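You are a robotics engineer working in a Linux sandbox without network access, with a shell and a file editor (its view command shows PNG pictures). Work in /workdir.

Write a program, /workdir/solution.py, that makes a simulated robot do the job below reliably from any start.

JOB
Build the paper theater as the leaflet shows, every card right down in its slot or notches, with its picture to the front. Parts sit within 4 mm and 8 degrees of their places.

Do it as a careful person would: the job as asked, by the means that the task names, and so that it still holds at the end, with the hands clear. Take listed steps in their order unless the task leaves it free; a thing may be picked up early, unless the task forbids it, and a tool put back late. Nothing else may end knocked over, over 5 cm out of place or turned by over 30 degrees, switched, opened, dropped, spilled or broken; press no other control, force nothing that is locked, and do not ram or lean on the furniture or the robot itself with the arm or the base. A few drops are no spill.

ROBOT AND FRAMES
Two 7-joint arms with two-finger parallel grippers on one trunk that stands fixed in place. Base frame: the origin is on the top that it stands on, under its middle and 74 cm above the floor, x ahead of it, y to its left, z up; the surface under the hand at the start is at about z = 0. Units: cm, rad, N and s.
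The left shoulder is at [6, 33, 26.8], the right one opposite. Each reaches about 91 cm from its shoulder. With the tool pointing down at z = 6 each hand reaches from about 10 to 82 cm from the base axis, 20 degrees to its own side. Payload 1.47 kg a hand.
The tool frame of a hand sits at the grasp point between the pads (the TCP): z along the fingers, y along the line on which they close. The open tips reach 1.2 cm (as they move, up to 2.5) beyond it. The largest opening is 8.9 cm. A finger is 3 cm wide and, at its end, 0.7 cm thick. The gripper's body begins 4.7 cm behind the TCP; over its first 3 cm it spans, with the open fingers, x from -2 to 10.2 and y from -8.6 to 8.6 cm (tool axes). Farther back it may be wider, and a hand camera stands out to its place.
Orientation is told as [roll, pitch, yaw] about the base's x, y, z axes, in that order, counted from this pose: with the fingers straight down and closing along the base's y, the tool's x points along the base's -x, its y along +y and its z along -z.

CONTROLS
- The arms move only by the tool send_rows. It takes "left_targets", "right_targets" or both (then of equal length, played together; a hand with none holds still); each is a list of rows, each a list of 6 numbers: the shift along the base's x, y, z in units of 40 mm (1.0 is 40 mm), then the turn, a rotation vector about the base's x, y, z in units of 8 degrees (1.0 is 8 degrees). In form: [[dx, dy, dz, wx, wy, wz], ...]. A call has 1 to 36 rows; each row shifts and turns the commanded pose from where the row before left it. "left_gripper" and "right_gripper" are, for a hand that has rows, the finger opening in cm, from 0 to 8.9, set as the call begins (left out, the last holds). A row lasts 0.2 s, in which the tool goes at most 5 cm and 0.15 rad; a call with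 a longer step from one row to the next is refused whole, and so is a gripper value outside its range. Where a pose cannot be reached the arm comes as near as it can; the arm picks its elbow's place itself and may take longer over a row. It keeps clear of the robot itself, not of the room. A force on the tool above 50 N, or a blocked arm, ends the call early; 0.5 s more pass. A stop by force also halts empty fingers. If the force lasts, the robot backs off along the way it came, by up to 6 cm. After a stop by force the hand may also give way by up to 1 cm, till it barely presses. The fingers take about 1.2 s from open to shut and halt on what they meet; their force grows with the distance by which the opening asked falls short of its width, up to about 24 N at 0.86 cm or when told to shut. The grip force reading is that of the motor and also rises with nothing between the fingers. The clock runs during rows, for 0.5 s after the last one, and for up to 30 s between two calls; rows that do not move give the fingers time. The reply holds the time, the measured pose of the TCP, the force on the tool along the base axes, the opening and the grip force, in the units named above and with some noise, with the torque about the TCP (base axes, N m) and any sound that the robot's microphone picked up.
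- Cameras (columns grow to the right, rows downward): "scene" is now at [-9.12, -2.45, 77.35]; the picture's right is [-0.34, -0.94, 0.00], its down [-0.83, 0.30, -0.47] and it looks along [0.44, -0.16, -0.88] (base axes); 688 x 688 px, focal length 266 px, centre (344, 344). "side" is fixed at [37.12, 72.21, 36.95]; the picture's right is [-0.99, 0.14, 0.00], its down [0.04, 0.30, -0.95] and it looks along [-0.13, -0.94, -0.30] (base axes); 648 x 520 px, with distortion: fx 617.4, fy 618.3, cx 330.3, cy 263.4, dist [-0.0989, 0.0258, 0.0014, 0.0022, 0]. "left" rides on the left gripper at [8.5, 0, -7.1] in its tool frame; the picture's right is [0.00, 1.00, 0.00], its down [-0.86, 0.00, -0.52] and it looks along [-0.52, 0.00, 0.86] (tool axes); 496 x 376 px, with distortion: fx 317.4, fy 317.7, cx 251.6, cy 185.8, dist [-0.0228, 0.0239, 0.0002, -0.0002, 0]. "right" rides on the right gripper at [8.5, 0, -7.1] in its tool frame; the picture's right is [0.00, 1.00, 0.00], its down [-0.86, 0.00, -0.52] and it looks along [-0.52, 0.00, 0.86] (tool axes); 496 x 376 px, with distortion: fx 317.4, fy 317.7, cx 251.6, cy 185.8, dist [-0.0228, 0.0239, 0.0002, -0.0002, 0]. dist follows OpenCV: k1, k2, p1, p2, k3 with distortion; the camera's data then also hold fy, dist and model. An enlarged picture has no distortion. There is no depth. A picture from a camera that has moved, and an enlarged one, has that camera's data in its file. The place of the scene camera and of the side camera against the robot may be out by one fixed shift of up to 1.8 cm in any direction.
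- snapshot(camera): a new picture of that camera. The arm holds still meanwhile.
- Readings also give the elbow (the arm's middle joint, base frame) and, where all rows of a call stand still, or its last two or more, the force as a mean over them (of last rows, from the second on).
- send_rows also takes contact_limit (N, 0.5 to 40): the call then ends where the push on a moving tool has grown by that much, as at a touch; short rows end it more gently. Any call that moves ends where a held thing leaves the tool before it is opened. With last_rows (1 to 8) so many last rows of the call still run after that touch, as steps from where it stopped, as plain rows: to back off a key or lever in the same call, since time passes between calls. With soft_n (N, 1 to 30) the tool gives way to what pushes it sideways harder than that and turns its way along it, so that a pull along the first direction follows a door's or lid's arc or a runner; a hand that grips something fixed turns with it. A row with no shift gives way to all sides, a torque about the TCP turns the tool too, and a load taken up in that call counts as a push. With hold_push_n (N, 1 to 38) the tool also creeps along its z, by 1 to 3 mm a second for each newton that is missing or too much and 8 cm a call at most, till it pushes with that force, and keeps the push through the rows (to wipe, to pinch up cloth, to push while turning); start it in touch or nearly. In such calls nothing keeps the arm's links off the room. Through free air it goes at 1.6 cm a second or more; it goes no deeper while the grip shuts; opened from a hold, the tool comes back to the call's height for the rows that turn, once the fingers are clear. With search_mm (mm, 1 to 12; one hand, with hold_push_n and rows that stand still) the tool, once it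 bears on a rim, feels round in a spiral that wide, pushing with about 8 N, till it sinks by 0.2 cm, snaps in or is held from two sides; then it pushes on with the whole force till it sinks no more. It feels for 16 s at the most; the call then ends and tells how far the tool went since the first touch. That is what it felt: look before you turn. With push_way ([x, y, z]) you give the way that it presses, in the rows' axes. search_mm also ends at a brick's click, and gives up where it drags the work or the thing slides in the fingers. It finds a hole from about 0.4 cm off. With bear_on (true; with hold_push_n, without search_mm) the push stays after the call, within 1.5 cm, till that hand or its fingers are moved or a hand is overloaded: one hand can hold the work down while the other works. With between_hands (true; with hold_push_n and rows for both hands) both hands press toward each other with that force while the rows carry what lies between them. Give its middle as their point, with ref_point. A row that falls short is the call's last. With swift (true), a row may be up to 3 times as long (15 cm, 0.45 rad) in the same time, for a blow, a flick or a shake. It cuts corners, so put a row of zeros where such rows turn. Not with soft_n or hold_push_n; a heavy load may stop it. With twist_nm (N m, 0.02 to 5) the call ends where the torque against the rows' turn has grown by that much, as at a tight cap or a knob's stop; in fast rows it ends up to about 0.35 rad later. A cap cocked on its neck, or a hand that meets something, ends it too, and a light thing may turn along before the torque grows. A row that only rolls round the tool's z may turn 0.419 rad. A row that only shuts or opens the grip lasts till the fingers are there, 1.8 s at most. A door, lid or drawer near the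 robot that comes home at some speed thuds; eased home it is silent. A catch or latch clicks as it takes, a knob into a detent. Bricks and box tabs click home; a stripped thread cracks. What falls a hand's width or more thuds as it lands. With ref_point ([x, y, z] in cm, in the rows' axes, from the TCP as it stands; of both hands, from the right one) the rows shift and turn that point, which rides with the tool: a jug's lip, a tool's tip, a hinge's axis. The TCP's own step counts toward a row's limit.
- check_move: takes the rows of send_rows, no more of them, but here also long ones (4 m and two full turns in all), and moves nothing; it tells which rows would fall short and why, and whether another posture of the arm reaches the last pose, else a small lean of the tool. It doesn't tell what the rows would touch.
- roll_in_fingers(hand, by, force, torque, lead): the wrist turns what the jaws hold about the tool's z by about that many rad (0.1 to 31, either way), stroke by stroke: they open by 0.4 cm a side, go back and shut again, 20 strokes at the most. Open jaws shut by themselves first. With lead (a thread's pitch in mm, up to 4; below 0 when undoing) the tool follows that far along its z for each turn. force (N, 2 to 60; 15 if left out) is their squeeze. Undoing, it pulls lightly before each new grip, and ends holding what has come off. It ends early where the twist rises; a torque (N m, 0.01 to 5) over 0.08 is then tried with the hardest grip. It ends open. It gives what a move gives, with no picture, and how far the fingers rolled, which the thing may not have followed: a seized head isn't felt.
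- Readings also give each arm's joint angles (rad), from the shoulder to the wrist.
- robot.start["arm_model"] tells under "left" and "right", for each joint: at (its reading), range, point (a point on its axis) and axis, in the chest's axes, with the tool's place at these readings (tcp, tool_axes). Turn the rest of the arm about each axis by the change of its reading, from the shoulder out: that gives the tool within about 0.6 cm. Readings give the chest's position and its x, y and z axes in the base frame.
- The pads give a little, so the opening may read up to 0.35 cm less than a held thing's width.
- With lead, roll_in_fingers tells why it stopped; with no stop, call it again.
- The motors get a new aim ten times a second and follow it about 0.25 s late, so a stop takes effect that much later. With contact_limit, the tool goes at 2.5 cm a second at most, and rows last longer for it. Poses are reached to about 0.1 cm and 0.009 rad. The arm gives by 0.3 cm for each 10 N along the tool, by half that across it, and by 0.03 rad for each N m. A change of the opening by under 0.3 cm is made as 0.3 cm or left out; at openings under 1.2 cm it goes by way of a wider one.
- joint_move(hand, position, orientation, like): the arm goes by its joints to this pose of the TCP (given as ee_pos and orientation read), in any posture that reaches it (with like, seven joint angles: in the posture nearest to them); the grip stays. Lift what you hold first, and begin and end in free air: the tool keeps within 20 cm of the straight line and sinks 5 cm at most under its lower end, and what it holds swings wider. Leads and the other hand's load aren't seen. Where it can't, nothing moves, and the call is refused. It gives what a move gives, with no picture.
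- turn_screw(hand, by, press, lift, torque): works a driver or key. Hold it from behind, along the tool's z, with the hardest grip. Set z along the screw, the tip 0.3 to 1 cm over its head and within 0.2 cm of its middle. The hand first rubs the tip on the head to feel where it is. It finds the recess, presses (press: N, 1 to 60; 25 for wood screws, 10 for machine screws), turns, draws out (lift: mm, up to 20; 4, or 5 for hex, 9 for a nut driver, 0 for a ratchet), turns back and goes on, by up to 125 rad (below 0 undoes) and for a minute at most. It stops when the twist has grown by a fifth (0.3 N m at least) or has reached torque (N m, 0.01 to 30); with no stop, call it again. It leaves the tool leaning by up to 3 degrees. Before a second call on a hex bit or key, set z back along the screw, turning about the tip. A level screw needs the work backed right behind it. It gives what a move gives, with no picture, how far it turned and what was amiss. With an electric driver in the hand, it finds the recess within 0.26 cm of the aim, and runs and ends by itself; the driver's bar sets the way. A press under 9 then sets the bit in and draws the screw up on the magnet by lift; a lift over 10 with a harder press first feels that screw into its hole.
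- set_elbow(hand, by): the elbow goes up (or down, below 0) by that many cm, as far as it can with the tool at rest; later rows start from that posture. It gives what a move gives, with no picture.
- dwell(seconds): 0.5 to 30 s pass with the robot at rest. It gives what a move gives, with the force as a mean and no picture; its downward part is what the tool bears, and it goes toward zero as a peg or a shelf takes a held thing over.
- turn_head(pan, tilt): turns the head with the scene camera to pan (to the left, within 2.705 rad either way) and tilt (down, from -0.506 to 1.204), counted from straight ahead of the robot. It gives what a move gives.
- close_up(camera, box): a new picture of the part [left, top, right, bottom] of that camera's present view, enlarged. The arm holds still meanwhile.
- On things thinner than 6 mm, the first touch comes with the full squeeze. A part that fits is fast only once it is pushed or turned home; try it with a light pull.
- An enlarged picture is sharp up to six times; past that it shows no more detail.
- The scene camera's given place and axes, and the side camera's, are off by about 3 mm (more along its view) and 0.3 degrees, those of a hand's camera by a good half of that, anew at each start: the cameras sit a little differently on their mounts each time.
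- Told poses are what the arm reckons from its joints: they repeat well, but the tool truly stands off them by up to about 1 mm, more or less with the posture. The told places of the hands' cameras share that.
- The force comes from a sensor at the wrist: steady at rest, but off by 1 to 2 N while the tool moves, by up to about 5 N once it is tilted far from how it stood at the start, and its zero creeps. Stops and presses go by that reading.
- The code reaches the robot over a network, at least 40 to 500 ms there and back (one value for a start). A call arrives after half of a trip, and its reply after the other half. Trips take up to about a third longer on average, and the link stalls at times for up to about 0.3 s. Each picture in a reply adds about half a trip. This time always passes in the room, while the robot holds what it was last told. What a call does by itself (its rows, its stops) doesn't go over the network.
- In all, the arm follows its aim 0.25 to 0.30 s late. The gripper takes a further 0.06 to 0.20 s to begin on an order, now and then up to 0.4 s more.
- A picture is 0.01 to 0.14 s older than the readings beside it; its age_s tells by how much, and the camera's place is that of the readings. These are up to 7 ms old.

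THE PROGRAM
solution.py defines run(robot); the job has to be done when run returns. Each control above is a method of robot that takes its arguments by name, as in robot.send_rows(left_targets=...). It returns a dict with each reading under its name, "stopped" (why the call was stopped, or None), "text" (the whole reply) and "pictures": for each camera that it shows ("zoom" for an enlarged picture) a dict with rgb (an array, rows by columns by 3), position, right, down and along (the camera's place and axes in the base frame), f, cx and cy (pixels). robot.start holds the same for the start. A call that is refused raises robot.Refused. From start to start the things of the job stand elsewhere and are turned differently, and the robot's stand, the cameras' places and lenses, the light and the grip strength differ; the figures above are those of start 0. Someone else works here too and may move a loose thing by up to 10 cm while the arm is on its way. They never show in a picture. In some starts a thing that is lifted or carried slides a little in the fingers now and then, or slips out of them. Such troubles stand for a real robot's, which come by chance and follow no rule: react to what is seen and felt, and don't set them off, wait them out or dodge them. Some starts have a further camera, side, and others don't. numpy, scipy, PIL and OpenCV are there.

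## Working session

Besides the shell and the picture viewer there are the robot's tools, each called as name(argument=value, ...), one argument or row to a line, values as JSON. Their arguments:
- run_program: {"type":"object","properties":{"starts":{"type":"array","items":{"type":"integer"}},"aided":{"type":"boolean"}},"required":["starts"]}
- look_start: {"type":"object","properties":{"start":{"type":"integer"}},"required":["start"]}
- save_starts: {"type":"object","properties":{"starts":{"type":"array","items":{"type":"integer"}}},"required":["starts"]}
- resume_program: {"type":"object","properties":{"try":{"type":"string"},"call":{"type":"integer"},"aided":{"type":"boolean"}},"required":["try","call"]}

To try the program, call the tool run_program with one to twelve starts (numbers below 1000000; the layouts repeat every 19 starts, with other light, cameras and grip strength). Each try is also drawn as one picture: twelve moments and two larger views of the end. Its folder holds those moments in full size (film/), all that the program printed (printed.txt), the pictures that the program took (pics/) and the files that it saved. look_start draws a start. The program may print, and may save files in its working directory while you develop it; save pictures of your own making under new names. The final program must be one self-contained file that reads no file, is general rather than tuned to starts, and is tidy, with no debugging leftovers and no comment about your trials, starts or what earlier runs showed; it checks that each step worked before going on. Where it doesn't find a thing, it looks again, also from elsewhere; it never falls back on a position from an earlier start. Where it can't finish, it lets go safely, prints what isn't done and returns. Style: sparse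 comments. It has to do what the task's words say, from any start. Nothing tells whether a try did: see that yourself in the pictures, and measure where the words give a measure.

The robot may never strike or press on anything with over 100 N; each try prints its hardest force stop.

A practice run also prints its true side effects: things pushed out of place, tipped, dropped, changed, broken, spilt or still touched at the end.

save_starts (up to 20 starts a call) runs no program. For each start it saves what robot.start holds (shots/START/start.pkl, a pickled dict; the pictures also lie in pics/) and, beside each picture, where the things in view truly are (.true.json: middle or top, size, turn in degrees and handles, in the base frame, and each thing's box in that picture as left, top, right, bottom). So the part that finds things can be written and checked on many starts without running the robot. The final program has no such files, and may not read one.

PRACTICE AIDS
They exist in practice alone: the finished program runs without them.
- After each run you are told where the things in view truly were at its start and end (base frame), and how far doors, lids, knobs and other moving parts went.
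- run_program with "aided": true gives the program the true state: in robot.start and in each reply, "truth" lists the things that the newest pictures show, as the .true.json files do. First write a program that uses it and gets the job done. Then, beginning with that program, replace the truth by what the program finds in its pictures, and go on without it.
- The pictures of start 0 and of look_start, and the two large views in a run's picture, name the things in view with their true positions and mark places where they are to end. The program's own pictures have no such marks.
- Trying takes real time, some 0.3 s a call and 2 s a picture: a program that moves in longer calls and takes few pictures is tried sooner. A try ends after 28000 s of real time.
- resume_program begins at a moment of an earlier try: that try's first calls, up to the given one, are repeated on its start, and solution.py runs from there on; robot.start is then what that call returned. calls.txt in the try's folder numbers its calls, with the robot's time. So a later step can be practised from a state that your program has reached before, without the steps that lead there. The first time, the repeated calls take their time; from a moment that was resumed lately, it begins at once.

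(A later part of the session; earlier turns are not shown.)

```bash
cd /workdir; sed -n 305,356p src/e_job.py; cat src/a_kit.py
```

```text
        self.check_boards()
        results = []
        for middle, wanted in zip(places, np.linspace(1.1, 0.55, len(places))):
            results.append(self.hunt(card, middle, doubted))
            sureness, pose, sightings = max(results, key=lambda result: result[0])
            if sureness > wanted:
                return pose, sightings
        raise GivenUp(f"the {card.name} has dropped and was not found")


# ---------------------------------------------------------------- the job

SEATED = 0.3
ATTEMPTS = 40
INSPECTED_AFTER = ("fence", "cloud hanger")
SLOT_TRIES = [(0, 0), (0, 0.11), (0, -0.11), (0.22, 0.05), (-0.22, -0.05), (0, 0.22), (0, -0.22),
              (-0.22, 0.1), (0.22, -0.1)]
NOTCH_TRIES = [(0, 0), (0.25, 0), (-0.25, 0), (0, 0.25), (0, -0.25)]


class Record:
    """What has been tried with the card at hand."""

    def __init__(self, card, presses=0):
        self.plans, self.tools, self.poses = [], [], []
        self.misses, self.dead_ends, self.presses = 0, 0, presses
        self.origin = card.rests[0]


class Builder(Surveyor):
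    """Takes each card to its place."""

    def __init__(self, robot):
        super().__init__(robot)
        self.plan = self.tried = None

    def shut_on(self, card, hand, hold, opening):
        """Shuts the fingers; tells whether they hold a card, which may still be askew between them."""
        self.rig.fingers(hand, 0)
        if not 0.12 < self.rig.opening(hand) < max(0.7, opening - 0.8):
            self.rig.fingers(hand, opening)
            return False
        self.hand, self.card, self.hold, self.tried.misses = hand, card, hold, 0
        return True

    def lift(self, way_out):
        self.rig.rise(self.hand, way_out[2], 0.4, way_out[:2])
        self.check_grip()
        self.card.berth = None
        self.clear_upward(self.hand)
        self.check_grip()

"""Builds the paper theater card by card, in the leaflet's order.

Lengths are in cm, angles in rad, poses are 4 x 4 matrices in the robot's base frame.
A card's or board's own frame has x to the right (seen from the front), y to the back
and z up, with the origin under its middle.
"""
import contextlib
import copy
import functools
import itertools
import math
from collections import namedtuple

import cv2
import numpy as np
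from scipy.ndimage import gaussian_filter, gaussian_filter1d, maximum_filter1d, uniform_filter
from scipy.sparse import csr_matrix
from scipy.sparse.csgraph import dijkstra
from scipy.spatial import KDTree
from scipy.spatial.transform import Rotation

HANDS = ("left", "right")
deg = math.radians


class Trouble(Exception):
    """A step did not work out."""


class GivenUp(Exception):
    """The job cannot be finished."""


class OutOfReach(Trouble):
    """An arm cannot get to a pose."""


class NotFound(Trouble):
    """A board does not show from any side."""


class Moved(Trouble):
    """A board is not where it was last seen."""

    def __init__(self, board):
        super().__init__(f"the {board.name} is not where it was")
        self.board = board


# ---------------------------------------------------------------- geometry

def shift(x=0.0, y=0.0, z=0.0):
    pose = np.eye(4)
    pose[:3, 3] = x, y, z
    return pose


def turn(x=0.0, y=0.0, z=0.0):
    pose = np.eye(4)
    pose[:3, :3] = cv2.Rodrigues(np.array([x, y, z], float))[0]
    return pose


def nudge(move):
    return shift(*move[:3]) @ turn(*move[3:])


def planar(x, y, yaw):
    return shift(x, y) @ turn(z=yaw)


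def yaw_of(pose):
    return math.atan2(pose[1, 0], pose[0, 0])


def levelled(pose):
    return planar(*pose[:2, 3], yaw_of(pose))


def wrap(angle):
    return (angle + np.pi) % (2 * np.pi) - np.pi


def are_close(pose, other, distance, angle):
    off = inverse(pose) @ other
    return norm(off[:3, 3]) < distance and norm(rotvec(off)) < angle


def apply(pose, points):
    return np.asarray(points, float) @ pose[:3, :3].T + pose[:3, 3]


def inverse(pose):
    return np.linalg.inv(pose)


def rotvec(matrix):
    return Rotation.from_matrix(matrix[..., :3, :3]).as_rotvec()


def norm(vectors):
    return np.linalg.norm(vectors, axis=-1)


def upright(outline, y=0.0):
    outline = np.asarray(outline, float)
    return np.insert(outline, 1, y, axis=-1)


def corners(box):
    return np.array([[x, y, z] for x in box[0:2] for y in box[2:4] for z in box[4:6]])


def spread_over(points, count):
    return points[np.linspace(0, len(points) - 1, count).astype(int)]


def grown(mask, size):
    return cv2.dilate(mask.astype(np.uint8), np.ones((size, size))) > 0


# ---------------------------------------------------------------- the kit

HALF_THICK = 0.15
TAB = 1.5


def mirrored(half):
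    return half + [(-u, z) for u, z in half[::-1] if u]


def tab(half_width):
    return [(half_width - 0.2, 0), (half_width, 0.2), (half_width, TAB)]


def notch(u, edge, depth, funnel):
    """A funnelled notch, counter-clockwise; depth is below 0 in a top edge."""
    way = np.sign(depth)
    side = [(0.18 + funnel, edge), (0.18, edge + way * funnel), (0.18, edge + depth)]
    return [(u - way * du, z) for du, z in side] + [(u + way * du, z) for du, z in side[::-1]]


def arc(u, z, a, b, start, end, count):
    return [(u + a * math.cos(t), z + b * math.sin(t))
            for t in np.radians(np.linspace(start, end, count))]


def tall_outline(half_tab):
    return mirrored(tab(half_tab) + [(9.5, TAB), (9.5, 14)] + notch(8, 14, -1.2, 0.3))


def hill_outline():
    crest = [(u, 6.7 + 0.8 * math.sin(math.pi * (u + 1.4) / 7.6)) for u in np.linspace(8.8, -8.8, 17)]
    foot = tab(7) + [(8.8, TAB)]
    return foot + crest + [(-u, z) for u, z in foot[::-1]]


def fence_outline():
    half = tab(6) + [(8, TAB), (8, 2.1)]
    for u in np.arange(7.5, 0, -1.25):
        half += [(u + 0.31, 2.1), (u + 0.31, 3.3), (u, 3.7), (u - 0.31, 3.3), (u - 0.31, 2.1)]
    return mirrored(half + [(0.31, 2.1), (0.31, 3.3), (0, 3.7)])


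def hanger_outline(bar, ornaments):
    below = []
    for u, shape in ornaments:
        below += [(u - 0.25, bar)] + [(u + du, z) for du, z in shape] + [(u + 0.25, bar)]
    return (notch(-8, bar, 0.5, 0.3) + below + notch(8, bar, 0.5, 0.3)
            + [(9.5, bar), (9.5, bar + 1.8), (-9.5, bar + 1.8), (-9.5, bar)])


ARCH_WINDOW = arc(0, 9.2, 7.4, 3.05, 180, 0, 15) + [(7.4, 2.35), (-7.4, 2.35)]
STAR = [(-0.25, 1.7), (-0.35, 1.5), (-1.14, 1.37), (-0.63, 0.77), (-0.7, 0), (0, 0.3),
        (0.7, 0), (0.63, 0.77), (1.14, 1.37), (0.35, 1.5), (0.25, 1.7)]
MOON = arc(0, 1.4, 1.4, 1.4, 100, 440, 18)
CLOUD = (arc(0, 1.2, 1.1, 1.1, 103, 160, 4) + arc(-1.1, 0.8, 0.8, 0.8, 90, 270, 7)
         + arc(1.2, 0.7, 0.7, 0.7, -90, 90, 7) + arc(0, 1.2, 1.1, 1.1, 12, 77, 4))
PINE = mirrored(tab(1.2) + [(1.4, TAB), (1.4, 1.9), (0.5, 1.9), (0.5, 2.5), (2.7, 2.5), (1.4, 4.3),
                            (2.2, 4.3), (1.03, 6.1), (1.6, 6.1), (0, 9.3)])
COTTAGE = mirrored(tab(2) + [(2.5, TAB), (2.5, 4.5), (3.1, 4.5), (1.9, 6.9)])
COTTAGE[7:7] = [(1.5, 6.9), (1.5, 7.7), (0.85, 7.7), (0.85, 6.9)]
HEDGEHOG = (tab(1.7) + [(2.7, TAB), (3.25, 1.8), (2.95, 2.27), (3.38, 2.72), (2.95, 3.1), (3.25, 3.55),
                        (2.7, 3.77), (2.8, 4.3), (2.2, 4.4), (2.2, 4.95), (1.3, 5.2), (0.3, 5.4),
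                        (-0.7, 5.1), (-1.7, 4.3), (-3.6, 3.25), (-3.6, 2.95), (-2.4, 2.1), (-2.4, TAB)]
            + [(-u, z) for u, z in tab(1.7)[::-1]])
TOADSTOOL = mirrored(tab(0.9) + [(1.1, TAB), (0.65, 4.1)] + arc(0, 4.1, 2.1, 2.2, 0, 82, 7))
RAIL = mirrored(notch(6, 0, 1.0, 0.4) + [(7.5, 0), (7.5, 3.4)] + notch(2.4, 3.4, -0.9, 0.28))

Grip = namedtuple("Grip", "u z lean cost")


class Board:
    """The theater's base or a card holder: a slotted block; a slot is (u, v, half length)."""

    def __init__(self, name, half_depth, top, slots):
        self.name = name
        self.half_size = (10.5, half_depth)
        self.top = top
        self.slots = slots
        self.pose = None
        self.just_found = self.vouched_for = False


class Berth:
    """Where a card stands on a board, and how deep it goes in there."""

    def __init__(self, board, local, depth):
        self.board, self.local, self.depth = board, local, depth
        self.is_slot = local[2, 3] < board.top

    @property
    def pose(self):
        return self.board.pose @ self.local


class Card:
    """A part of the kit: its shape, its berths in the holders and in the theater, and where it is now."""

    def __init__(self, name, hue, outline, rests, seats, grips, releases=(np.eye(4),), window=None):
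        self.name, self.hue, self.rests, self.seats = name, hue, rests, seats
        self.grips, self.releases = grips, releases
        self.berth, self.home, self.facing_known = rests[0], False, True
        self.is_like_wood = 15 < hue < 50
        self.loops = [np.array(loop, float) for loop in (outline, window) if loop]
        u, z = self.loops[0].T
        self.height, self.half_width = z.max(), np.abs(u).max()
        self.crown, self.half_foot = u[z > self.height - 0.005].mean(), np.abs(u[z < 0.05]).max()
        self.mask = mask = np.zeros((150, 200), np.uint8)
        cv2.fillPoly(mask, [np.round(loop * 10 + (100, 0)).astype(np.int32) for loop in self.loops], 1)
        self.inside, self.fine = (upright(np.argwhere(mask[::step, ::step].T) * step / 10 - (10, 0)) for step in (6, 2))
        self.centre = self.fine.mean(0)
        self.points = np.vstack([self.inside, upright(outline_samples(self.loops, 0.6)[0]), upright(self.loops[0])])
        self.tree = KDTree(self.fine)
        self.strips = []
        for row in range(0, 150, 5):
            ends = np.flatnonzero(np.diff(np.r_[0, mask[row:row + 5].any(0), 0])) / 10 - 10.05
            self.strips += [(a, b, row / 10, min(row / 10 + 0.5, self.height)) for a, b in ends.reshape(-1, 2)]

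    def mismatch(self, pose, other):
        """How far the card at one pose sticks out of itself at another."""
        return self.tree.query(apply(inverse(other) @ pose, self.points))[0].max()


def outline_samples(loops, step, margin=0.0):
    """Evenly spread points on counter-clockwise loops, and the outward normals there."""
    points, normals = [], []
    for loop in loops:
        loop = np.asarray(loop, float)
        for a, b in zip(loop, np.roll(loop, -1, 0)):
            length = norm(b - a)
            if length > 2 * margin + 0.05:
                along = (b - a) / length
                count = max(1, round((length - 2 * margin) / step))
                for s in margin + (np.arange(count) + 0.5) * (length - 2 * margin) / count:
                    points.append(a + s * along)
                    normals.append((along[1], -along[0]))
    return np.array(points), np.array(normals)


def top_grips(z, places=(0,), lowest=0.0, cost=0.0):
    """Finger tips at height z of the card, upright or leaning in the card's plane."""
    return [Grip(u - 0.8 * math.sin(lean), max(z, lowest + 1.55 * abs(math.sin(lean))), lean,
                 cost + 0.25 * abs(u - places[0]) + 2.7 * abs(lean))
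            for u in places for lean in np.radians([0, 15, -15, 28, -28, 40, -40])]


def end_grips(height_left, height_right):
    """Leaning grips at a card's ends, which keep the knuckles beside a taller neighbour."""
    return [Grip(side * u, z, side * deg(lean), cost)
            for u, lean, cost in ((8.3, 36, 0), (7.8, 45, 0.5), (8.5, 30, 0.35))
            for side, z in ((-1, height_left), (1, height_right))]


def part_way(depth, tilt):
    """Where the night sky leaves the knuckles no room, a card is let go part way in, tilted forward."""
    return shift(z=TAB) @ turn(x=deg(tilt)) @ shift(z=-depth)


def make_kit():
    """The base, the two holders, and the cards in the leaflet's order."""
    base = Board("theater base", 7.6, 2.2, [(0, 6, 8.17), (0, 3.6, 7.17), (-4.6, 1.2, 1.37), (3.4, 1.2, 2.17),
                                            (-1.2, -1.2, 1.87), (5.6, -1.2, 1.07), (0, -3.6, 6.17), (0, -6, 7.67)])
    rows = [(0, v, 9.97) for v in (-7.2, -3.6, 0, 3.6, 7.2)]
    one, two = (Board(f"holder of the {tallest}", 8.8, 1.8, rows) for tallest in ("night sky", "stage arch"))

    def packed(holder, u, v):
        return [Berth(holder, shift(u, v, 0.5) @ turn(z=yaw), 1.3) for yaw in (0, np.pi)]

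    def slot(u, v):
        return [Berth(base, shift(u, v, 0.7), TAB)]

    def across(u):
        return [Berth(base, shift(u, 0, 12.5) @ turn(z=deg(yaw)), 2.2) for yaw in (90, -90)]

    def hung(v, z):
        return [Berth(base, shift(0, v, z), 1.4)]

    rail_grips = top_grips(1.7, (0, 4.4, -4.4), 1.6)
    return base, (one, two), [
        Card("night sky", 228, tall_outline(8), packed(one, 0, 7.2), slot(0, 6),
             top_grips(8.8) + top_grips(11.3, cost=4)),
        Card("hill", 165, hill_outline(), packed(two, 0, 3.6) + packed(one, 0, 7.2), slot(0, 3.6),
             end_grips(4.1, 3.7) + top_grips(6.7, (2.4,), cost=1), (np.eye(4), part_way(0.45, 7))),
        Card("pine tree", 125, PINE, packed(one, 5.2, 0), slot(-4.6, 1.2), top_grips(7.5), [part_way(0.8, 2)]),
        Card("cottage", 25, COTTAGE, packed(two, 4, -3.6), slot(3.4, 1.2), top_grips(5.4), [part_way(0.55, 5)]),
        Card("hedgehog", 22, HEDGEHOG, packed(one, -4.2, 0), slot(-1.2, -1.2), top_grips(3.2, (0.5,))),
        Card("toadstool", 10, TOADSTOOL, packed(two, -5, -3.6), slot(5.6, -1.2), top_grips(4.1)),
        Card("fence", 95, fence_outline(), packed(one, 0, -7.2), slot(0, -3.6), top_grips(1.85, (0, 3.75, -3.75), 1.8)),
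        Card("stage arch", 345, tall_outline(7.5), packed(two, 0, 7.2), slot(0, -6),
             top_grips(10.3) + top_grips(11.6, cost=4), window=ARCH_WINDOW),
        Card("left rail", 32, RAIL, packed(two, 0, -7.2), across(-8), rail_grips),
        Card("right rail", 32, RAIL, packed(one, 0, -3.6), across(8), rail_grips),
        Card("moon hanger", 48, hanger_outline(5.2, ((-2.6, STAR), (3, MOON))), packed(one, 0, 3.6),
             hung(2.4, 9.3), top_grips(3.4)),
        Card("cloud hanger", 262, hanger_outline(3.9, ((-4.8, CLOUD), (4.8, CLOUD))), packed(two, 0, 0),
             hung(-2.4, 10.6), top_grips(2.1, lowest=1.8)),
    ]
```

```bash
cd /workdir; cat src/b_arm.py src/d_rig.py
```

```text
# ---------------------------------------------------------------- the arms

TOOL_DOWN = np.diag([-1.0, 1, -1, 1])
TIP = 2.45
ON_TIPTOE = TOOL_DOWN @ shift(z=-TIP)

# Spheres (link, x, y, z, radius) round the right arm stretched upward, from its shoulder.
LINK_SPHERES = np.array([
    (0, 0, 0, -23, 5.5), (0, 0, 0, -17, 4.8), (0, 0, 0, -11, 4.8), (1, 0, 0, -5, 4.8), (1, 0, 0, 0, 5.3),
    (2, 0, 7, 0, 4.8), (2, 0, 7, 5.5, 4.6), (2, 0, 6.5, 11, 4.6), (2, 0, 0, 12, 4.8), (2, 0, 0, 17, 4.6),
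    (3, 0, 0, 22, 4.8), (3, 2, 2, 26, 5), (3, 5.2, 2, 29.3, 5.2),
    (4, 5.2, -6.5, 29.3, 4.8), (4, -2.5, -6, 36.5, 4.8), (4, -2.5, 0, 37, 4.8), (4, -2.5, 0, 42.5, 4.6),
    (4, -2.5, 0, 48, 4.4), (5, -2.5, -1, 53, 4.2), (5, -2.5, -4, 58.5, 3.8), (5, -2.5, -3.5, 63.5, 4.2),
    (6, -2.5, 2, 63.5, 4.2), (6, -6.5, 1, 63.5, 4.2), (6, -10.1, 0, 62, 4.2), (6, -10.1, 0, 68, 4.2)])
HAND_SPHERES = np.array([
    (0, 0, -16, 4.3), (0, 2, -12, 3.6), (0, -2, -12, 3.6), (0, 2.6, -7, 3.1), (0, -2.6, -7, 3.1),
    (0, 4.5, -4.2, 1.6), (0, -4.5, -4.2, 1.6), (0, 0, -2.5, 2.7), (0, 0, 0.8, 2),
    (9.3, 0, -8.2, 2.2), (6, 0, -10.8, 1.5), (-4.4, 0, -10, 2.5)])
MAST_SPHERES = np.array([(0, 0, 3.5, 5.5), (0, 0, 10.5, 3.5), (4, 0, 10.5, 2.4), (6, 1.2, 10.5, 1.5),
                         (6, -1.2, 10.5, 1.5), (-12, 0, 78, 9)]
                        + [(3.2 - 0.29 * z, 0, z, 2.8) for z in range(15, 72, 4)])


def other_hand(hand):
    return HANDS[1 - HANDS.index(hand)]


def hand_boxes(opening):
    """Boxes (x, x, y, y, z, z) round the gripper, in the tool frame."""
    gap = opening / 2
    sided = [(1.55, 0, 0.72, -1.6, TIP), (0.8, 0.7, 1.4, -1.9, 1.55), (1.4, 0.3, 1.7, -2.2, -1.6),
             (0.9, 1.2, 2.3, -2.8, -2.1), (1.4, 0.3, 2.0, -4.7, -2.2), (0.9, 1.8, 3.0, -4.2, -2.8),
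             (0.65, 2.8, 5.25, -6, -3.45)]
    boxes = [(-x, x, *sorted((side * (gap + inner), side * (gap + outer))), back, front)
             for x, inner, outer, back, front in sided for side in (-1, 1)]
    return np.array(boxes + [(-2.2, 2.2, -5.1, 5.1, -5.7, -4.7), (-2.7, 2.7, -5.1, 5.1, -10, -5.7),
                             (-3.7, 3.7, -4.9, 4.9, -19, -10),
                             (-5.8, -3, -2, 2, -11.9, -8.2), (7.6, 11, -1.3, 1.3, -9.9, -6.5),
                             (3, 9, -0.6, 0.6, -12.8, -9)])


def knuckles(opening):
    return np.array([(0, side * (opening / 2 + 5.25), -4.7) for side in (-1, 1)])


def box_distance(boxes, points):
    """The least distance from any of the points to any of the boxes; below 0 inside."""
    out = np.maximum(boxes[:, 0::2] - points[:, None], points[:, None] - boxes[:, 1::2])
    return (norm(np.maximum(out, 0)) + np.minimum(out.max(-1), 0)).min(initial=99.0)


def sphere_gap(a, b):
    """For each posture, the least gap between two sets of spheres (x, y, z, radius)."""
    p, q = a[..., :3], b[..., :3]
    distance = np.sqrt(np.abs((p * p).sum(-1)[..., None] + (q * q).sum(-1)[..., None, :] - 2 * p @ q.swapaxes(-1, -2)))
    return (distance - a[..., :, None, 3] - b[..., None, :, 3]).min((-1, -2))


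class Kinematics:
    """One arm's joints, for many postures at a time."""

    def __init__(self, name, start):
        model = start["arm_model"][name]
        chest = shift(*start["chest position"])
        chest[:3, :3] = np.array(start["chest axes"]).T
        self.side = 1 if name == "left" else -1
        self.low, self.high = np.array(model["range"]).T
        points, axes, undo = [], [], chest
        for point, axis, angle in zip(np.array(model["point"]), np.array(model["axis"]), model["at"]):
            axis = axis / norm(axis)
            points.append(apply(undo, point))
            axes.append(undo[:3, :3] @ axis)
            undo = undo @ shift(*point) @ turn(*(-angle * axis)) @ shift(*-point)
        self.points, self.axes = np.array(points), np.array(axes)
        self.skews = np.cross(np.eye(3), self.axes[:, None])
        tool = shift(*model["tcp"]) @ turn(*rotvec(np.array(model["tool_axes"]).T))
        self.tool = undo @ tool
        self.links = np.r_[LINK_SPHERES[:, 0].astype(int), [7] * len(HAND_SPHERES)]
        self.centres = np.vstack([self.points[0] + LINK_SPHERES[:, 1:4] * (1, -self.side, 1),
                                  apply(self.tool, HAND_SPHERES[:, :3])])
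        self.radii = np.r_[LINK_SPHERES[:, 4], HAND_SPHERES[:, 3]]

    def frames(self, q):
        sin, cos = np.sin(q)[..., None, None], np.cos(q)[..., None, None]
        steps = np.tile(np.eye(4), (len(q), 7, 1, 1))
        steps[..., :3, :3] += sin * self.skews + (1 - cos) * (self.skews @ self.skews)
        steps[..., :3, 3] = self.points - (steps[..., :3, :3] @ self.points[..., None])[..., 0]
        frames = [np.tile(np.eye(4), (len(q), 1, 1))]
        for joint in range(7):
            frames.append(frames[-1] @ steps[:, joint])
        return np.stack(frames, 1)

    def tool_poses(self, q):
        return self.frames(q)[:, 7] @ self.tool

    def spheres(self, q):
        frames = self.frames(q)[:, self.links]
        centres = (frames[..., :3, :3] @ self.centres[..., None])[..., 0] + frames[..., :3, 3]
        return np.concatenate([centres, np.broadcast_to(self.radii[:, None], (*centres.shape[:2], 1))], -1)

    def solve(self, q, pose, rounds, free=False):
        """Least-motion postures for a tool pose, which of them reach it, and how nimble they are."""
        for _ in range(rounds + 1):
            frames = self.frames(q)
            tool = frames[:, 7] @ self.tool
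            error = np.hstack([(pose[:3, 3] - tool[:, :3, 3]) / 30,
                               rotvec(pose[:3, :3] @ tool[:, :3, :3].transpose(0, 2, 1))])
            axes = (frames[:, :7, :3, :3] @ self.axes[..., None])[..., 0]
            points = (frames[:, :7, :3, :3] @ self.points[..., None])[..., 0] + frames[:, :7, :3, 3]
            jacobian = np.concatenate([np.cross(axes, tool[:, None, :3, 3] - points) / 30, axes], -1)
            square = jacobian.transpose(0, 2, 1) @ jacobian
            step = (jacobian @ np.linalg.solve(square + 1e-3 * np.eye(6), error[..., None]))[..., 0]
            q = q + step * np.minimum(1, 0.6 / (np.abs(step).max(1, keepdims=True) + 1e-9))
            if free:
                q[:, 0::2] = wrap(q[:, 0::2])
            q = np.clip(q, self.low + 0.02, self.high - 0.02)
        return q, norm(error) < 0.003, np.sqrt(np.abs(np.linalg.eigvalsh(square)[:, 0]))

    def seeds(self, pose):
        reach = pose[:3, 3] - 25 * pose[:3, 2] - self.points[0]
        bearing = -self.side * math.atan2(reach[1], reach[0])
        usual = [(wrap(bearing + swing), lean, -swing, 2.2, twist, 1.2)
                 for swing in np.linspace(-1.6, 1.6, 9) for lean, twist in ((-0.6, -0.3 * swing), (0.3, 0))]
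        return np.array([(*seed, roll) for seed in usual for roll in (-1.5, 1.5)])

    def joint_room(self, q):
        return np.minimum(q - self.low, self.high - q).min(-1)


def short_of(value, wanted):
    return np.maximum(wanted - value, 0)


Station = namedtuple("Station", "cost low posture")
Landing = namedtuple("Landing", "cost berth release station")
Plan = namedtuple("Plan", "cost hand hold pick landing")
CRUISE = 19.5
WALL = 62
TOO_COSTLY = 40
DETOUR = 9
DEEPEST_TOUCH = -0.25
PARKED = np.array([-1.25, -0.55, 0, 1.95, 0, 1.74, 0])
RELEASE_OPENING = 0.8
WIDE_OPEN = 8.8


def by_cost(option):
    return option.cost


def pick_opening(card):
    """Wide enough for a card that leans in its holder."""
    return 0.95 + 0.07 * card.height


def holding(grip, flip):
    """The card's pose in the frame of a tool that has this grip."""
    return inverse(shift(grip.u, 0, grip.z) @ turn(y=grip.lean) @ turn(z=flip) @ ON_TIPTOE)


class Planner:
    """Chooses hands, grips and postures that keep clear of the robot and of what stands about."""

    def __init__(self, start, base, cards):
        self.arms = {hand: Kinematics(hand, start) for hand in HANDS}
        self.base, self.cards = base, cards
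        self.random = np.random.default_rng(0)
        self.fixed = {other_hand(hand): np.vstack([MAST_SPHERES, arm.spheres(PARKED[None])[0] + (0, 0, 0, 2.2)])
                      for hand, arm in self.arms.items()}

    def leaflet_gap(self, spheres):
        """The leaflet leans back from somewhere behind the base."""
        base = self.base
        foot = 43.0
        if base.pose is not None:
            foot = max(foot, base.pose[0, 3] + np.abs(base.pose[0, :2]) @ base.half_size + 1)
        x, z, radius = spheres[..., 0], spheres[..., 2], spheres[..., 3]
        return (np.maximum(0.81 * (foot - x) + 0.59 * z, z - 27) - radius).min(-1)

    def gaps(self, hand, q, carried=None, terrain=None):
        """The gaps of the arm and its load to the robot itself, to the room and to the table."""
        arm = self.arms[hand]
        spheres, links = arm.spheres(q), arm.links
        if carried is not None:
            tools = arm.tool_poses(q)
            load = carried @ tools[:, :3, :3].transpose(0, 2, 1) + tools[:, None, :3, 3]
            spheres = np.concatenate([spheres, np.pad(load, ((0, 0), (0, 0), (0, 1)))], 1)
            links = np.r_[links, [7] * len(carried)]
        body = np.minimum.reduce([sphere_gap(spheres[:, links >= 5], spheres[:, links <= 2]) - 1.3,
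                                  sphere_gap(spheres[:, links == 7], spheres[:, (links == 3) | (links == 4)]),
                                  sphere_gap(spheres[:, links >= 2], self.fixed[hand])])
        bottoms, wrist = spheres[..., 2] - spheres[..., 3], (links >= 3) & (links <= 6)
        if terrain:
            room = (bottoms - terrain.around(spheres))[:, wrist].min(1)
        else:
            room = np.minimum(self.leaflet_gap(spheres), bottoms[:, wrist].min(1) - 15)
        return body, np.minimum(room, (WALL - spheres[..., 0] - spheres[..., 3]).min(1)), bottoms[:, links == 7].min(1)

    def lacks(self, hand, paths, carried):
        """How much the three gaps fall short along paths of postures."""
        q = np.linspace(paths[:, :-1], paths[:, 1:], 12, axis=2)
        gaps = np.transpose(self.gaps(hand, q.reshape(-1, 7), carried))
        return short_of(gaps, (2, 1, 18)).reshape(len(paths), -1, 3)

    def detour(self, hand, straight, carried, allowed):
        """Bends a path by random changes of its inner postures, till it is clear."""
        arm, paths = self.arms[hand], straight[None]
        for spread in [0.5, 0.25, 0.1] + [1.2, 1.2, 0.6, 0.3, 0.15, 0.1] * 8:
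            tries = paths[self.random.integers(len(paths), size=60)] if spread < 1 else np.tile(straight, (120, 1, 1))
            changes = self.random.normal(size=(len(tries), 2, 7)) + 1.5 * self.random.normal(size=(len(tries), 1, 7))
            changes *= self.random.random((len(tries), 1, 7)) < 0.5
            tries[:, 1:3] += spread * changes * (0.3, 0.5, 0.5, 0.5, 0.6, 0.6, 1.2)
            paths = np.vstack([paths, np.clip(tries, arm.low + 0.03, arm.high - 0.03)])
            lack = self.lacks(hand, paths, carried)
            costs = 4 * lack.sum(2).mean(1) + 2 * lack.max(1).sum(1) + norm(np.diff(paths, axis=1)).sum(1)
            order = np.argsort(costs + 3 * (lack > allowed).any((1, 2)))
            paths = paths[order[:8]]
            if spread == 0.1 and (lack[order[0]] <= allowed).all():
                break
        return paths[0]

    def route(self, hand, start, goal, carried):
        """Postures through which the arm swings to a goal, clear of the robot and above all that stands about."""
        path = np.linspace(start, goal, 4)
        lack = self.lacks(hand, path[None], carried)[0]
        allowed = np.maximum(lack[0], lack[-1]) + 0.5
        is_clear = (lack < np.minimum(allowed, (2, 9, 9))).all()
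        path = path[[0, -1]] if is_clear else self.detour(hand, path, carried, allowed)
        for a, b in zip(path, path[1:]):
            first, middle, last = self.arms[hand].tool_poses(np.linspace(a, b, 3))[:, :3, 3]
            yield from np.linspace(a, b, 2 + int(math.sqrt(norm(middle - (first + last) / 2) / 16)))[1:]

    def station(self, hand, low, rise=0.0, terrain=None, onward=(), carried=None):
        """The best posture from which the tool goes straight down to a pose, and on through others."""
        arm = self.arms[hand]
        lowest, reached, _ = arm.solve(arm.seeds(low), low, 18, free=True)
        cost = np.zeros(reached.sum())
        for poses in (onward, [shift(z=height) @ low for height in np.linspace(0, rise, 1 + math.ceil(rise / 5))]):
            q = lowest[reached]
            for pose in poses:
                if not (cost < 99).any():
                    return Station(99, low, None)
                q, there, nimble = arm.solve(q, pose, 3)
                body, room, _ = self.gaps(hand, q, carried, terrain)
                cost = np.maximum(cost, 99 * (~there | (body < 0) | (np.abs(q[:, 4]) > 2))
                                  + 0.6 * short_of(body, 4) ** 2 + 0.6 * short_of(room, 2) ** 2
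                                  + 150 * short_of(arm.joint_room(q), 0.25) ** 2 + 200 * short_of(nimble, 0.2) ** 2
                                  + 0.15 * (q[:, 2] ** 2 + q[:, 4] ** 2))
        return Station(cost.min(), low, q[cost.argmin()])

    def best_station(self, hand, poses):
        station = min((self.station(hand, pose) for pose in poses), key=by_cost)
        if station.cost > TOO_COSTLY:
            raise OutOfReach(f"the {hand} hand does not reach a place to look from")
        return station

    def show_stations(self, hand, load):
        """Stations in front of the boards at which either face of a held card is turned to the head camera."""
        side, extra_length = self.arms[hand].side, short_of(11.5, load[:, 2].max())
        place = shift(15, 9 * side, 29) @ turn(z=deg(20) * side) @ turn(y=deg(30)) @ shift(z=extra_length)
        stations = [self.station(hand, place @ turn(z=yaw) @ TOOL_DOWN) for yaw in (np.pi / 2, -np.pi / 2)]
        return [station for station in stations if station.cost < TOO_COSTLY]

    def view_station(self, hand, target, bearing):
        """A station from which a hand's camera looks at a point, slanting down along about this bearing."""
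        best = Station(8, None, None)
        for cost, swerve, slant in ((0, 0, 15), (1, 25, 15), (1, -25, 15), (1.5, 0, 0), (3, 40, 10), (3, -40, 10)):
            pointing = shift(*target) @ turn(z=bearing + deg(swerve)) @ turn(y=-deg(slant)) @ TOOL_DOWN
            pose = pointing @ shift(4.5, 0, -22.5)
            if cost < best.cost and pose[0, 3] > 6:
                pose = shift(z=short_of(pose[2, 3], CRUISE + 2)) @ pose
                station = self.station(hand, pose, carried=knuckles(WIDE_OPEN))
                best = min(best, station._replace(cost=station.cost + cost), key=by_cost)
        return best

    def card_gap(self, tool, opening, skip):
        """The gap of the gripper to the standing cards on its way down to a pose."""
        points = np.vstack([apply(card.berth.pose, card.points)
                            for card in self.cards if card.berth and card is not skip])
        points = points[norm(points[:, :2] - tool[:2, 3]) < 20]
        boxes = hand_boxes(opening)
        return min(box_distance(boxes, apply(inverse(shift(z=up) @ tool), points))
                   for up in (0, 1, 2.5, 5, 8)) - HALF_THICK

    def card_station(self, card, hand, hold, pose, opening, wanted_gap, limit=TOO_COSTLY):
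        """The station above the tool's pose for a card's pose; hold is the card's pose in the tool frame."""
        tool = pose @ inverse(hold)
        crowding = 20 * short_of(self.card_gap(tool, opening, card), wanted_gap) ** 2
        if crowding > limit:
            return Station(99, tool, None)
        station = self.station(hand, tool, max(CRUISE - pose[2, 3], 9))
        return station._replace(cost=station.cost + crowding)

    def landing(self, card, hand, hold, seats, rests, limit=TOO_COSTLY):
        """The best berth for a card held so: a seat, or else a rest in a holder, where it can be taken anew."""
        best = Landing(limit, None, None, None)
        choices = ([(0, seat, release) for seat in seats for release in card.releases]
                   + [(DETOUR, rest, np.eye(4)) for rest in rests])
        for cost, berth, release in choices:
            pose = berth.pose @ release
            lowest = min(apply(pose @ inverse(hold), corners(box))[:, 2].min() for box in hand_boxes(RELEASE_OPENING))
            gap = self.card_gap(pose @ inverse(hold), RELEASE_OPENING, card)
            if cost < best.cost and lowest > berth.board.top + 0.05 and gap > DEEPEST_TOUCH:
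                station = self.card_station(card, hand, hold, pose, RELEASE_OPENING, 0.3, best.cost - cost)
                best = min(best, Landing(cost + station.cost + release[2, 3], berth, release, station), key=by_cost)
        return best

    def press_plan(self, card, joints):
        """The hand, the card's pose in its frame and the station for pressing on a card's highest point."""
        options = []
        for hand in HANDS:
            for yaw in np.radians([0, 90, 180, 270]):
                hold = inverse(shift(card.crown, 0, card.height) @ turn(z=yaw) @ ON_TIPTOE)
                station = self.card_station(card, hand, hold, card.berth.pose, 0, 0.5)
                if station.cost < TOO_COSTLY:
                    options.append((station.cost + 0.3 * norm(station.posture - joints[hand]), hand, hold, station))
        if not options:
            raise Trouble("no hand reaches the card's top")
        return min(options, key=lambda option: option[0])[1:]

    def plan(self, card, failed):
        """The best way to take a card from its holder; ways like those that have failed count as worse."""
        places = [card.berth.pose[:3, 3], self.base.pose[:3, 3]]
        rests = [rest for rest in card.rests[::2] if rest.board is not card.berth.board]
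        options = []
        for hand in HANDS:
            far = sum(short_of(55, norm(place - self.arms[hand].points[0])) for place in places)
            for grip in card.grips:
                for flip in (0, np.pi):
                    hold = holding(grip, flip)
                    doubt = sum(2 + 6 * np.allclose(plan.hold, hold) for plan in failed if plan.hand == hand)
                    camera_above = hold[0, 2] > -0.1
                    if camera_above:
                        options.append((0.03 * far + grip.cost + doubt, hand, hold))
        best = Plan(TOO_COSTLY, *[None] * 4)
        for cost, hand, hold in sorted(options, key=lambda option: option[0]):
            if cost + 0.3 >= best.cost:
                break
            pick = self.card_station(card, hand, hold, card.berth.pose, pick_opening(card), 0.5, best.cost - cost)
            cost += pick.cost
            if cost < best.cost:
                landing = self.landing(card, hand, hold, card.seats, rests, best.cost - cost)
                if landing.berth:
                    best = Plan(cost + landing.cost, hand, hold, pick, landing)
        if best.hand is None:
            raise Trouble("no hand reaches both the card and its place")
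        return best


# ---------------------------------------------------------------- the robot's controls

ROW_UNIT = np.repeat([4, deg(8)], 3)
ROW_GRAIN = np.repeat([0.01, 0.002], 3)


class Rig:
    """The robot's controls and readings in terms of poses."""

    def __init__(self, robot):
        self.robot = robot
        self.state = dict(robot.start)
        self.aim = {hand: self.tool(hand) for hand in HANDS}
        self.head = None

    def call(self, control, **arguments):
        try:
            reply = getattr(self.robot, control)(**arguments)
        except self.robot.Refused as refusal:
            raise Trouble(f"{control} was refused: {refusal}") from refusal
        self.state.update(reply)
        return reply

    def tool(self, hand):
        pose = shift(*self.state[f"{hand}_ee_pos"])
        pose[:3, :3] = Rotation.from_euler("xyz", self.state[f"{hand}_orientation"]).as_matrix()
        return pose @ TOOL_DOWN

    def joints(self, hand):
        return np.array(self.state[f"{hand}_joint angles"])

    def opening(self, hand):
        return self.state[f"{hand}_opening"]

    def rows(self, hand, rows, **options):
        """Sends rows; tells whether all of them were played."""
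        options = {name: value for name, value in options.items() if value is not None}
        for first in range(0, len(rows), 36):
            options[f"{hand}_targets"] = np.asarray(rows[first:first + 36], float).tolist()
            if self.call("send_rows", **options)["stopped"]:
                return False
        return True

    def steps(self, hand, poses, pace):
        """Rows that go straight from pose to pose, so many cm each, and the poses that they pass."""
        rows, passed = [], [self.aim[hand]]
        for end in poses:
            start = passed[-1]
            way, twist = end[:3, 3] - start[:3, 3], rotvec(end @ inverse(start))
            count = max(1, math.ceil(norm(way) / pace), math.ceil(norm(twist) / min(0.12, 0.06 * pace)))
            path = np.round(np.linspace(0, np.r_[way, twist], count + 1) / ROW_GRAIN) * ROW_GRAIN
            rows.extend(np.diff(path, axis=0) / ROW_UNIT)
            passed += [shift(*start[:3, 3]) @ nudge(move) @ shift(*-start[:3, 3]) @ start for move in path[1:]]
        return rows, passed

    def settle(self, hand, aim):
        """Notes where the arm now aims, which its readings show only roughly; tells whether it is there."""
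        there = are_close(aim, self.tool(hand), 0.6, 0.025)
        self.aim[hand] = aim if there else self.tool(hand)
        return there

    def line(self, hand, poses, pace=2.5, limit=None, rest=0):
        """Goes through poses; tells whether it got through without a touch."""
        rows, passed = self.steps(hand, poses, pace)
        if not self.rows(hand, rows + [np.zeros(6)] * rest, contact_limit=limit):
            tool = self.tool(hand)
            nearest = min(passed, key=lambda pose: norm((pose - tool)[:3, 3]) + 20 * norm(rotvec(inverse(pose) @ tool)))
            self.settle(hand, shift(z=tool[2, 3] - nearest[2, 3]) @ nearest)
            return False
        if not self.settle(hand, passed[-1]):
            raise OutOfReach(f"the {hand} arm fell short")
        return True

    def wipe(self, hand, poses, bear_down):
        """From a touch, goes level through poses, bearing down by the arm's own give or else just clear."""
        up, limit = (-0.4, 24) if bear_down else (0.07, 4)
        self.rows(hand, [np.r_[0, 0, up / 2, 0, 0, 0] / ROW_UNIT] * 2)
        for _ in range(5):
            self.aim[hand] = start = self.tool(hand)
            ahead = shift(z=start[2, 3] - poses[0, 2, 3]) @ poses[norm((poses[:-1] - start)[:, :2, 3]).argmin() + 1:]
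            through = self.rows(hand, self.steps(hand, ahead, 0.5)[0], contact_limit=limit)
            if through or are_close(start, self.tool(hand), 0.3, 1):
                break
        self.aim[hand] = self.tool(hand)

    def rise(self, hand, by, pace=2.5, aside=(0, 0)):
        """Lifts the tool as far as it will go."""
        with contextlib.suppress(OutOfReach):
            self.line(hand, [shift(*aside, by) @ self.aim[hand]], pace)

    def fingers(self, hand, opening):
        self.rows(hand, [np.zeros(6)] * 3, **{f"{hand}_gripper": opening})

    def pause(self, hand):
        self.rows(hand, [np.zeros(6)])

    def swing(self, hand, pose, posture):
        """Goes by the joints; tells whether it got there unhindered."""
        angles = Rotation.from_matrix((pose @ TOOL_DOWN)[:3, :3]).as_euler("xyz")
        reply = self.call("joint_move", hand=hand, position=pose[:3, 3].tolist(), orientation=angles.tolist(),
                          like=posture.tolist())
        return self.settle(hand, pose) and not reply["stopped"]

    def felt_a_drop(self):
        return "left the tool" in (self.state.get("stopped") or "")

    def snapshot(self, camera):
        return View(self.call("snapshot", camera=camera)["pictures"][camera])

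    def face_the_table(self):
        self.call("turn_head", pan=0.0, tilt=1.0)
        self.head = self.snapshot("scene")

    def close_up(self, points):
        """An enlarged scene picture that takes in some points."""
        pixels = self.head.project(points)
        size = np.array(self.head.rgb.shape[1::-1])
        half = np.clip(np.ptp(pixels, axis=0).max() / 2, size.min() / 12, size.min() / 2)
        middle = np.clip((pixels.min(0) + pixels.max(0)) / 2, half, size - half)
        box = np.round(np.r_[middle - half, middle + half]).astype(int).tolist()
        return View(self.call("close_up", camera="scene", box=box)["pictures"]["zoom"])
```

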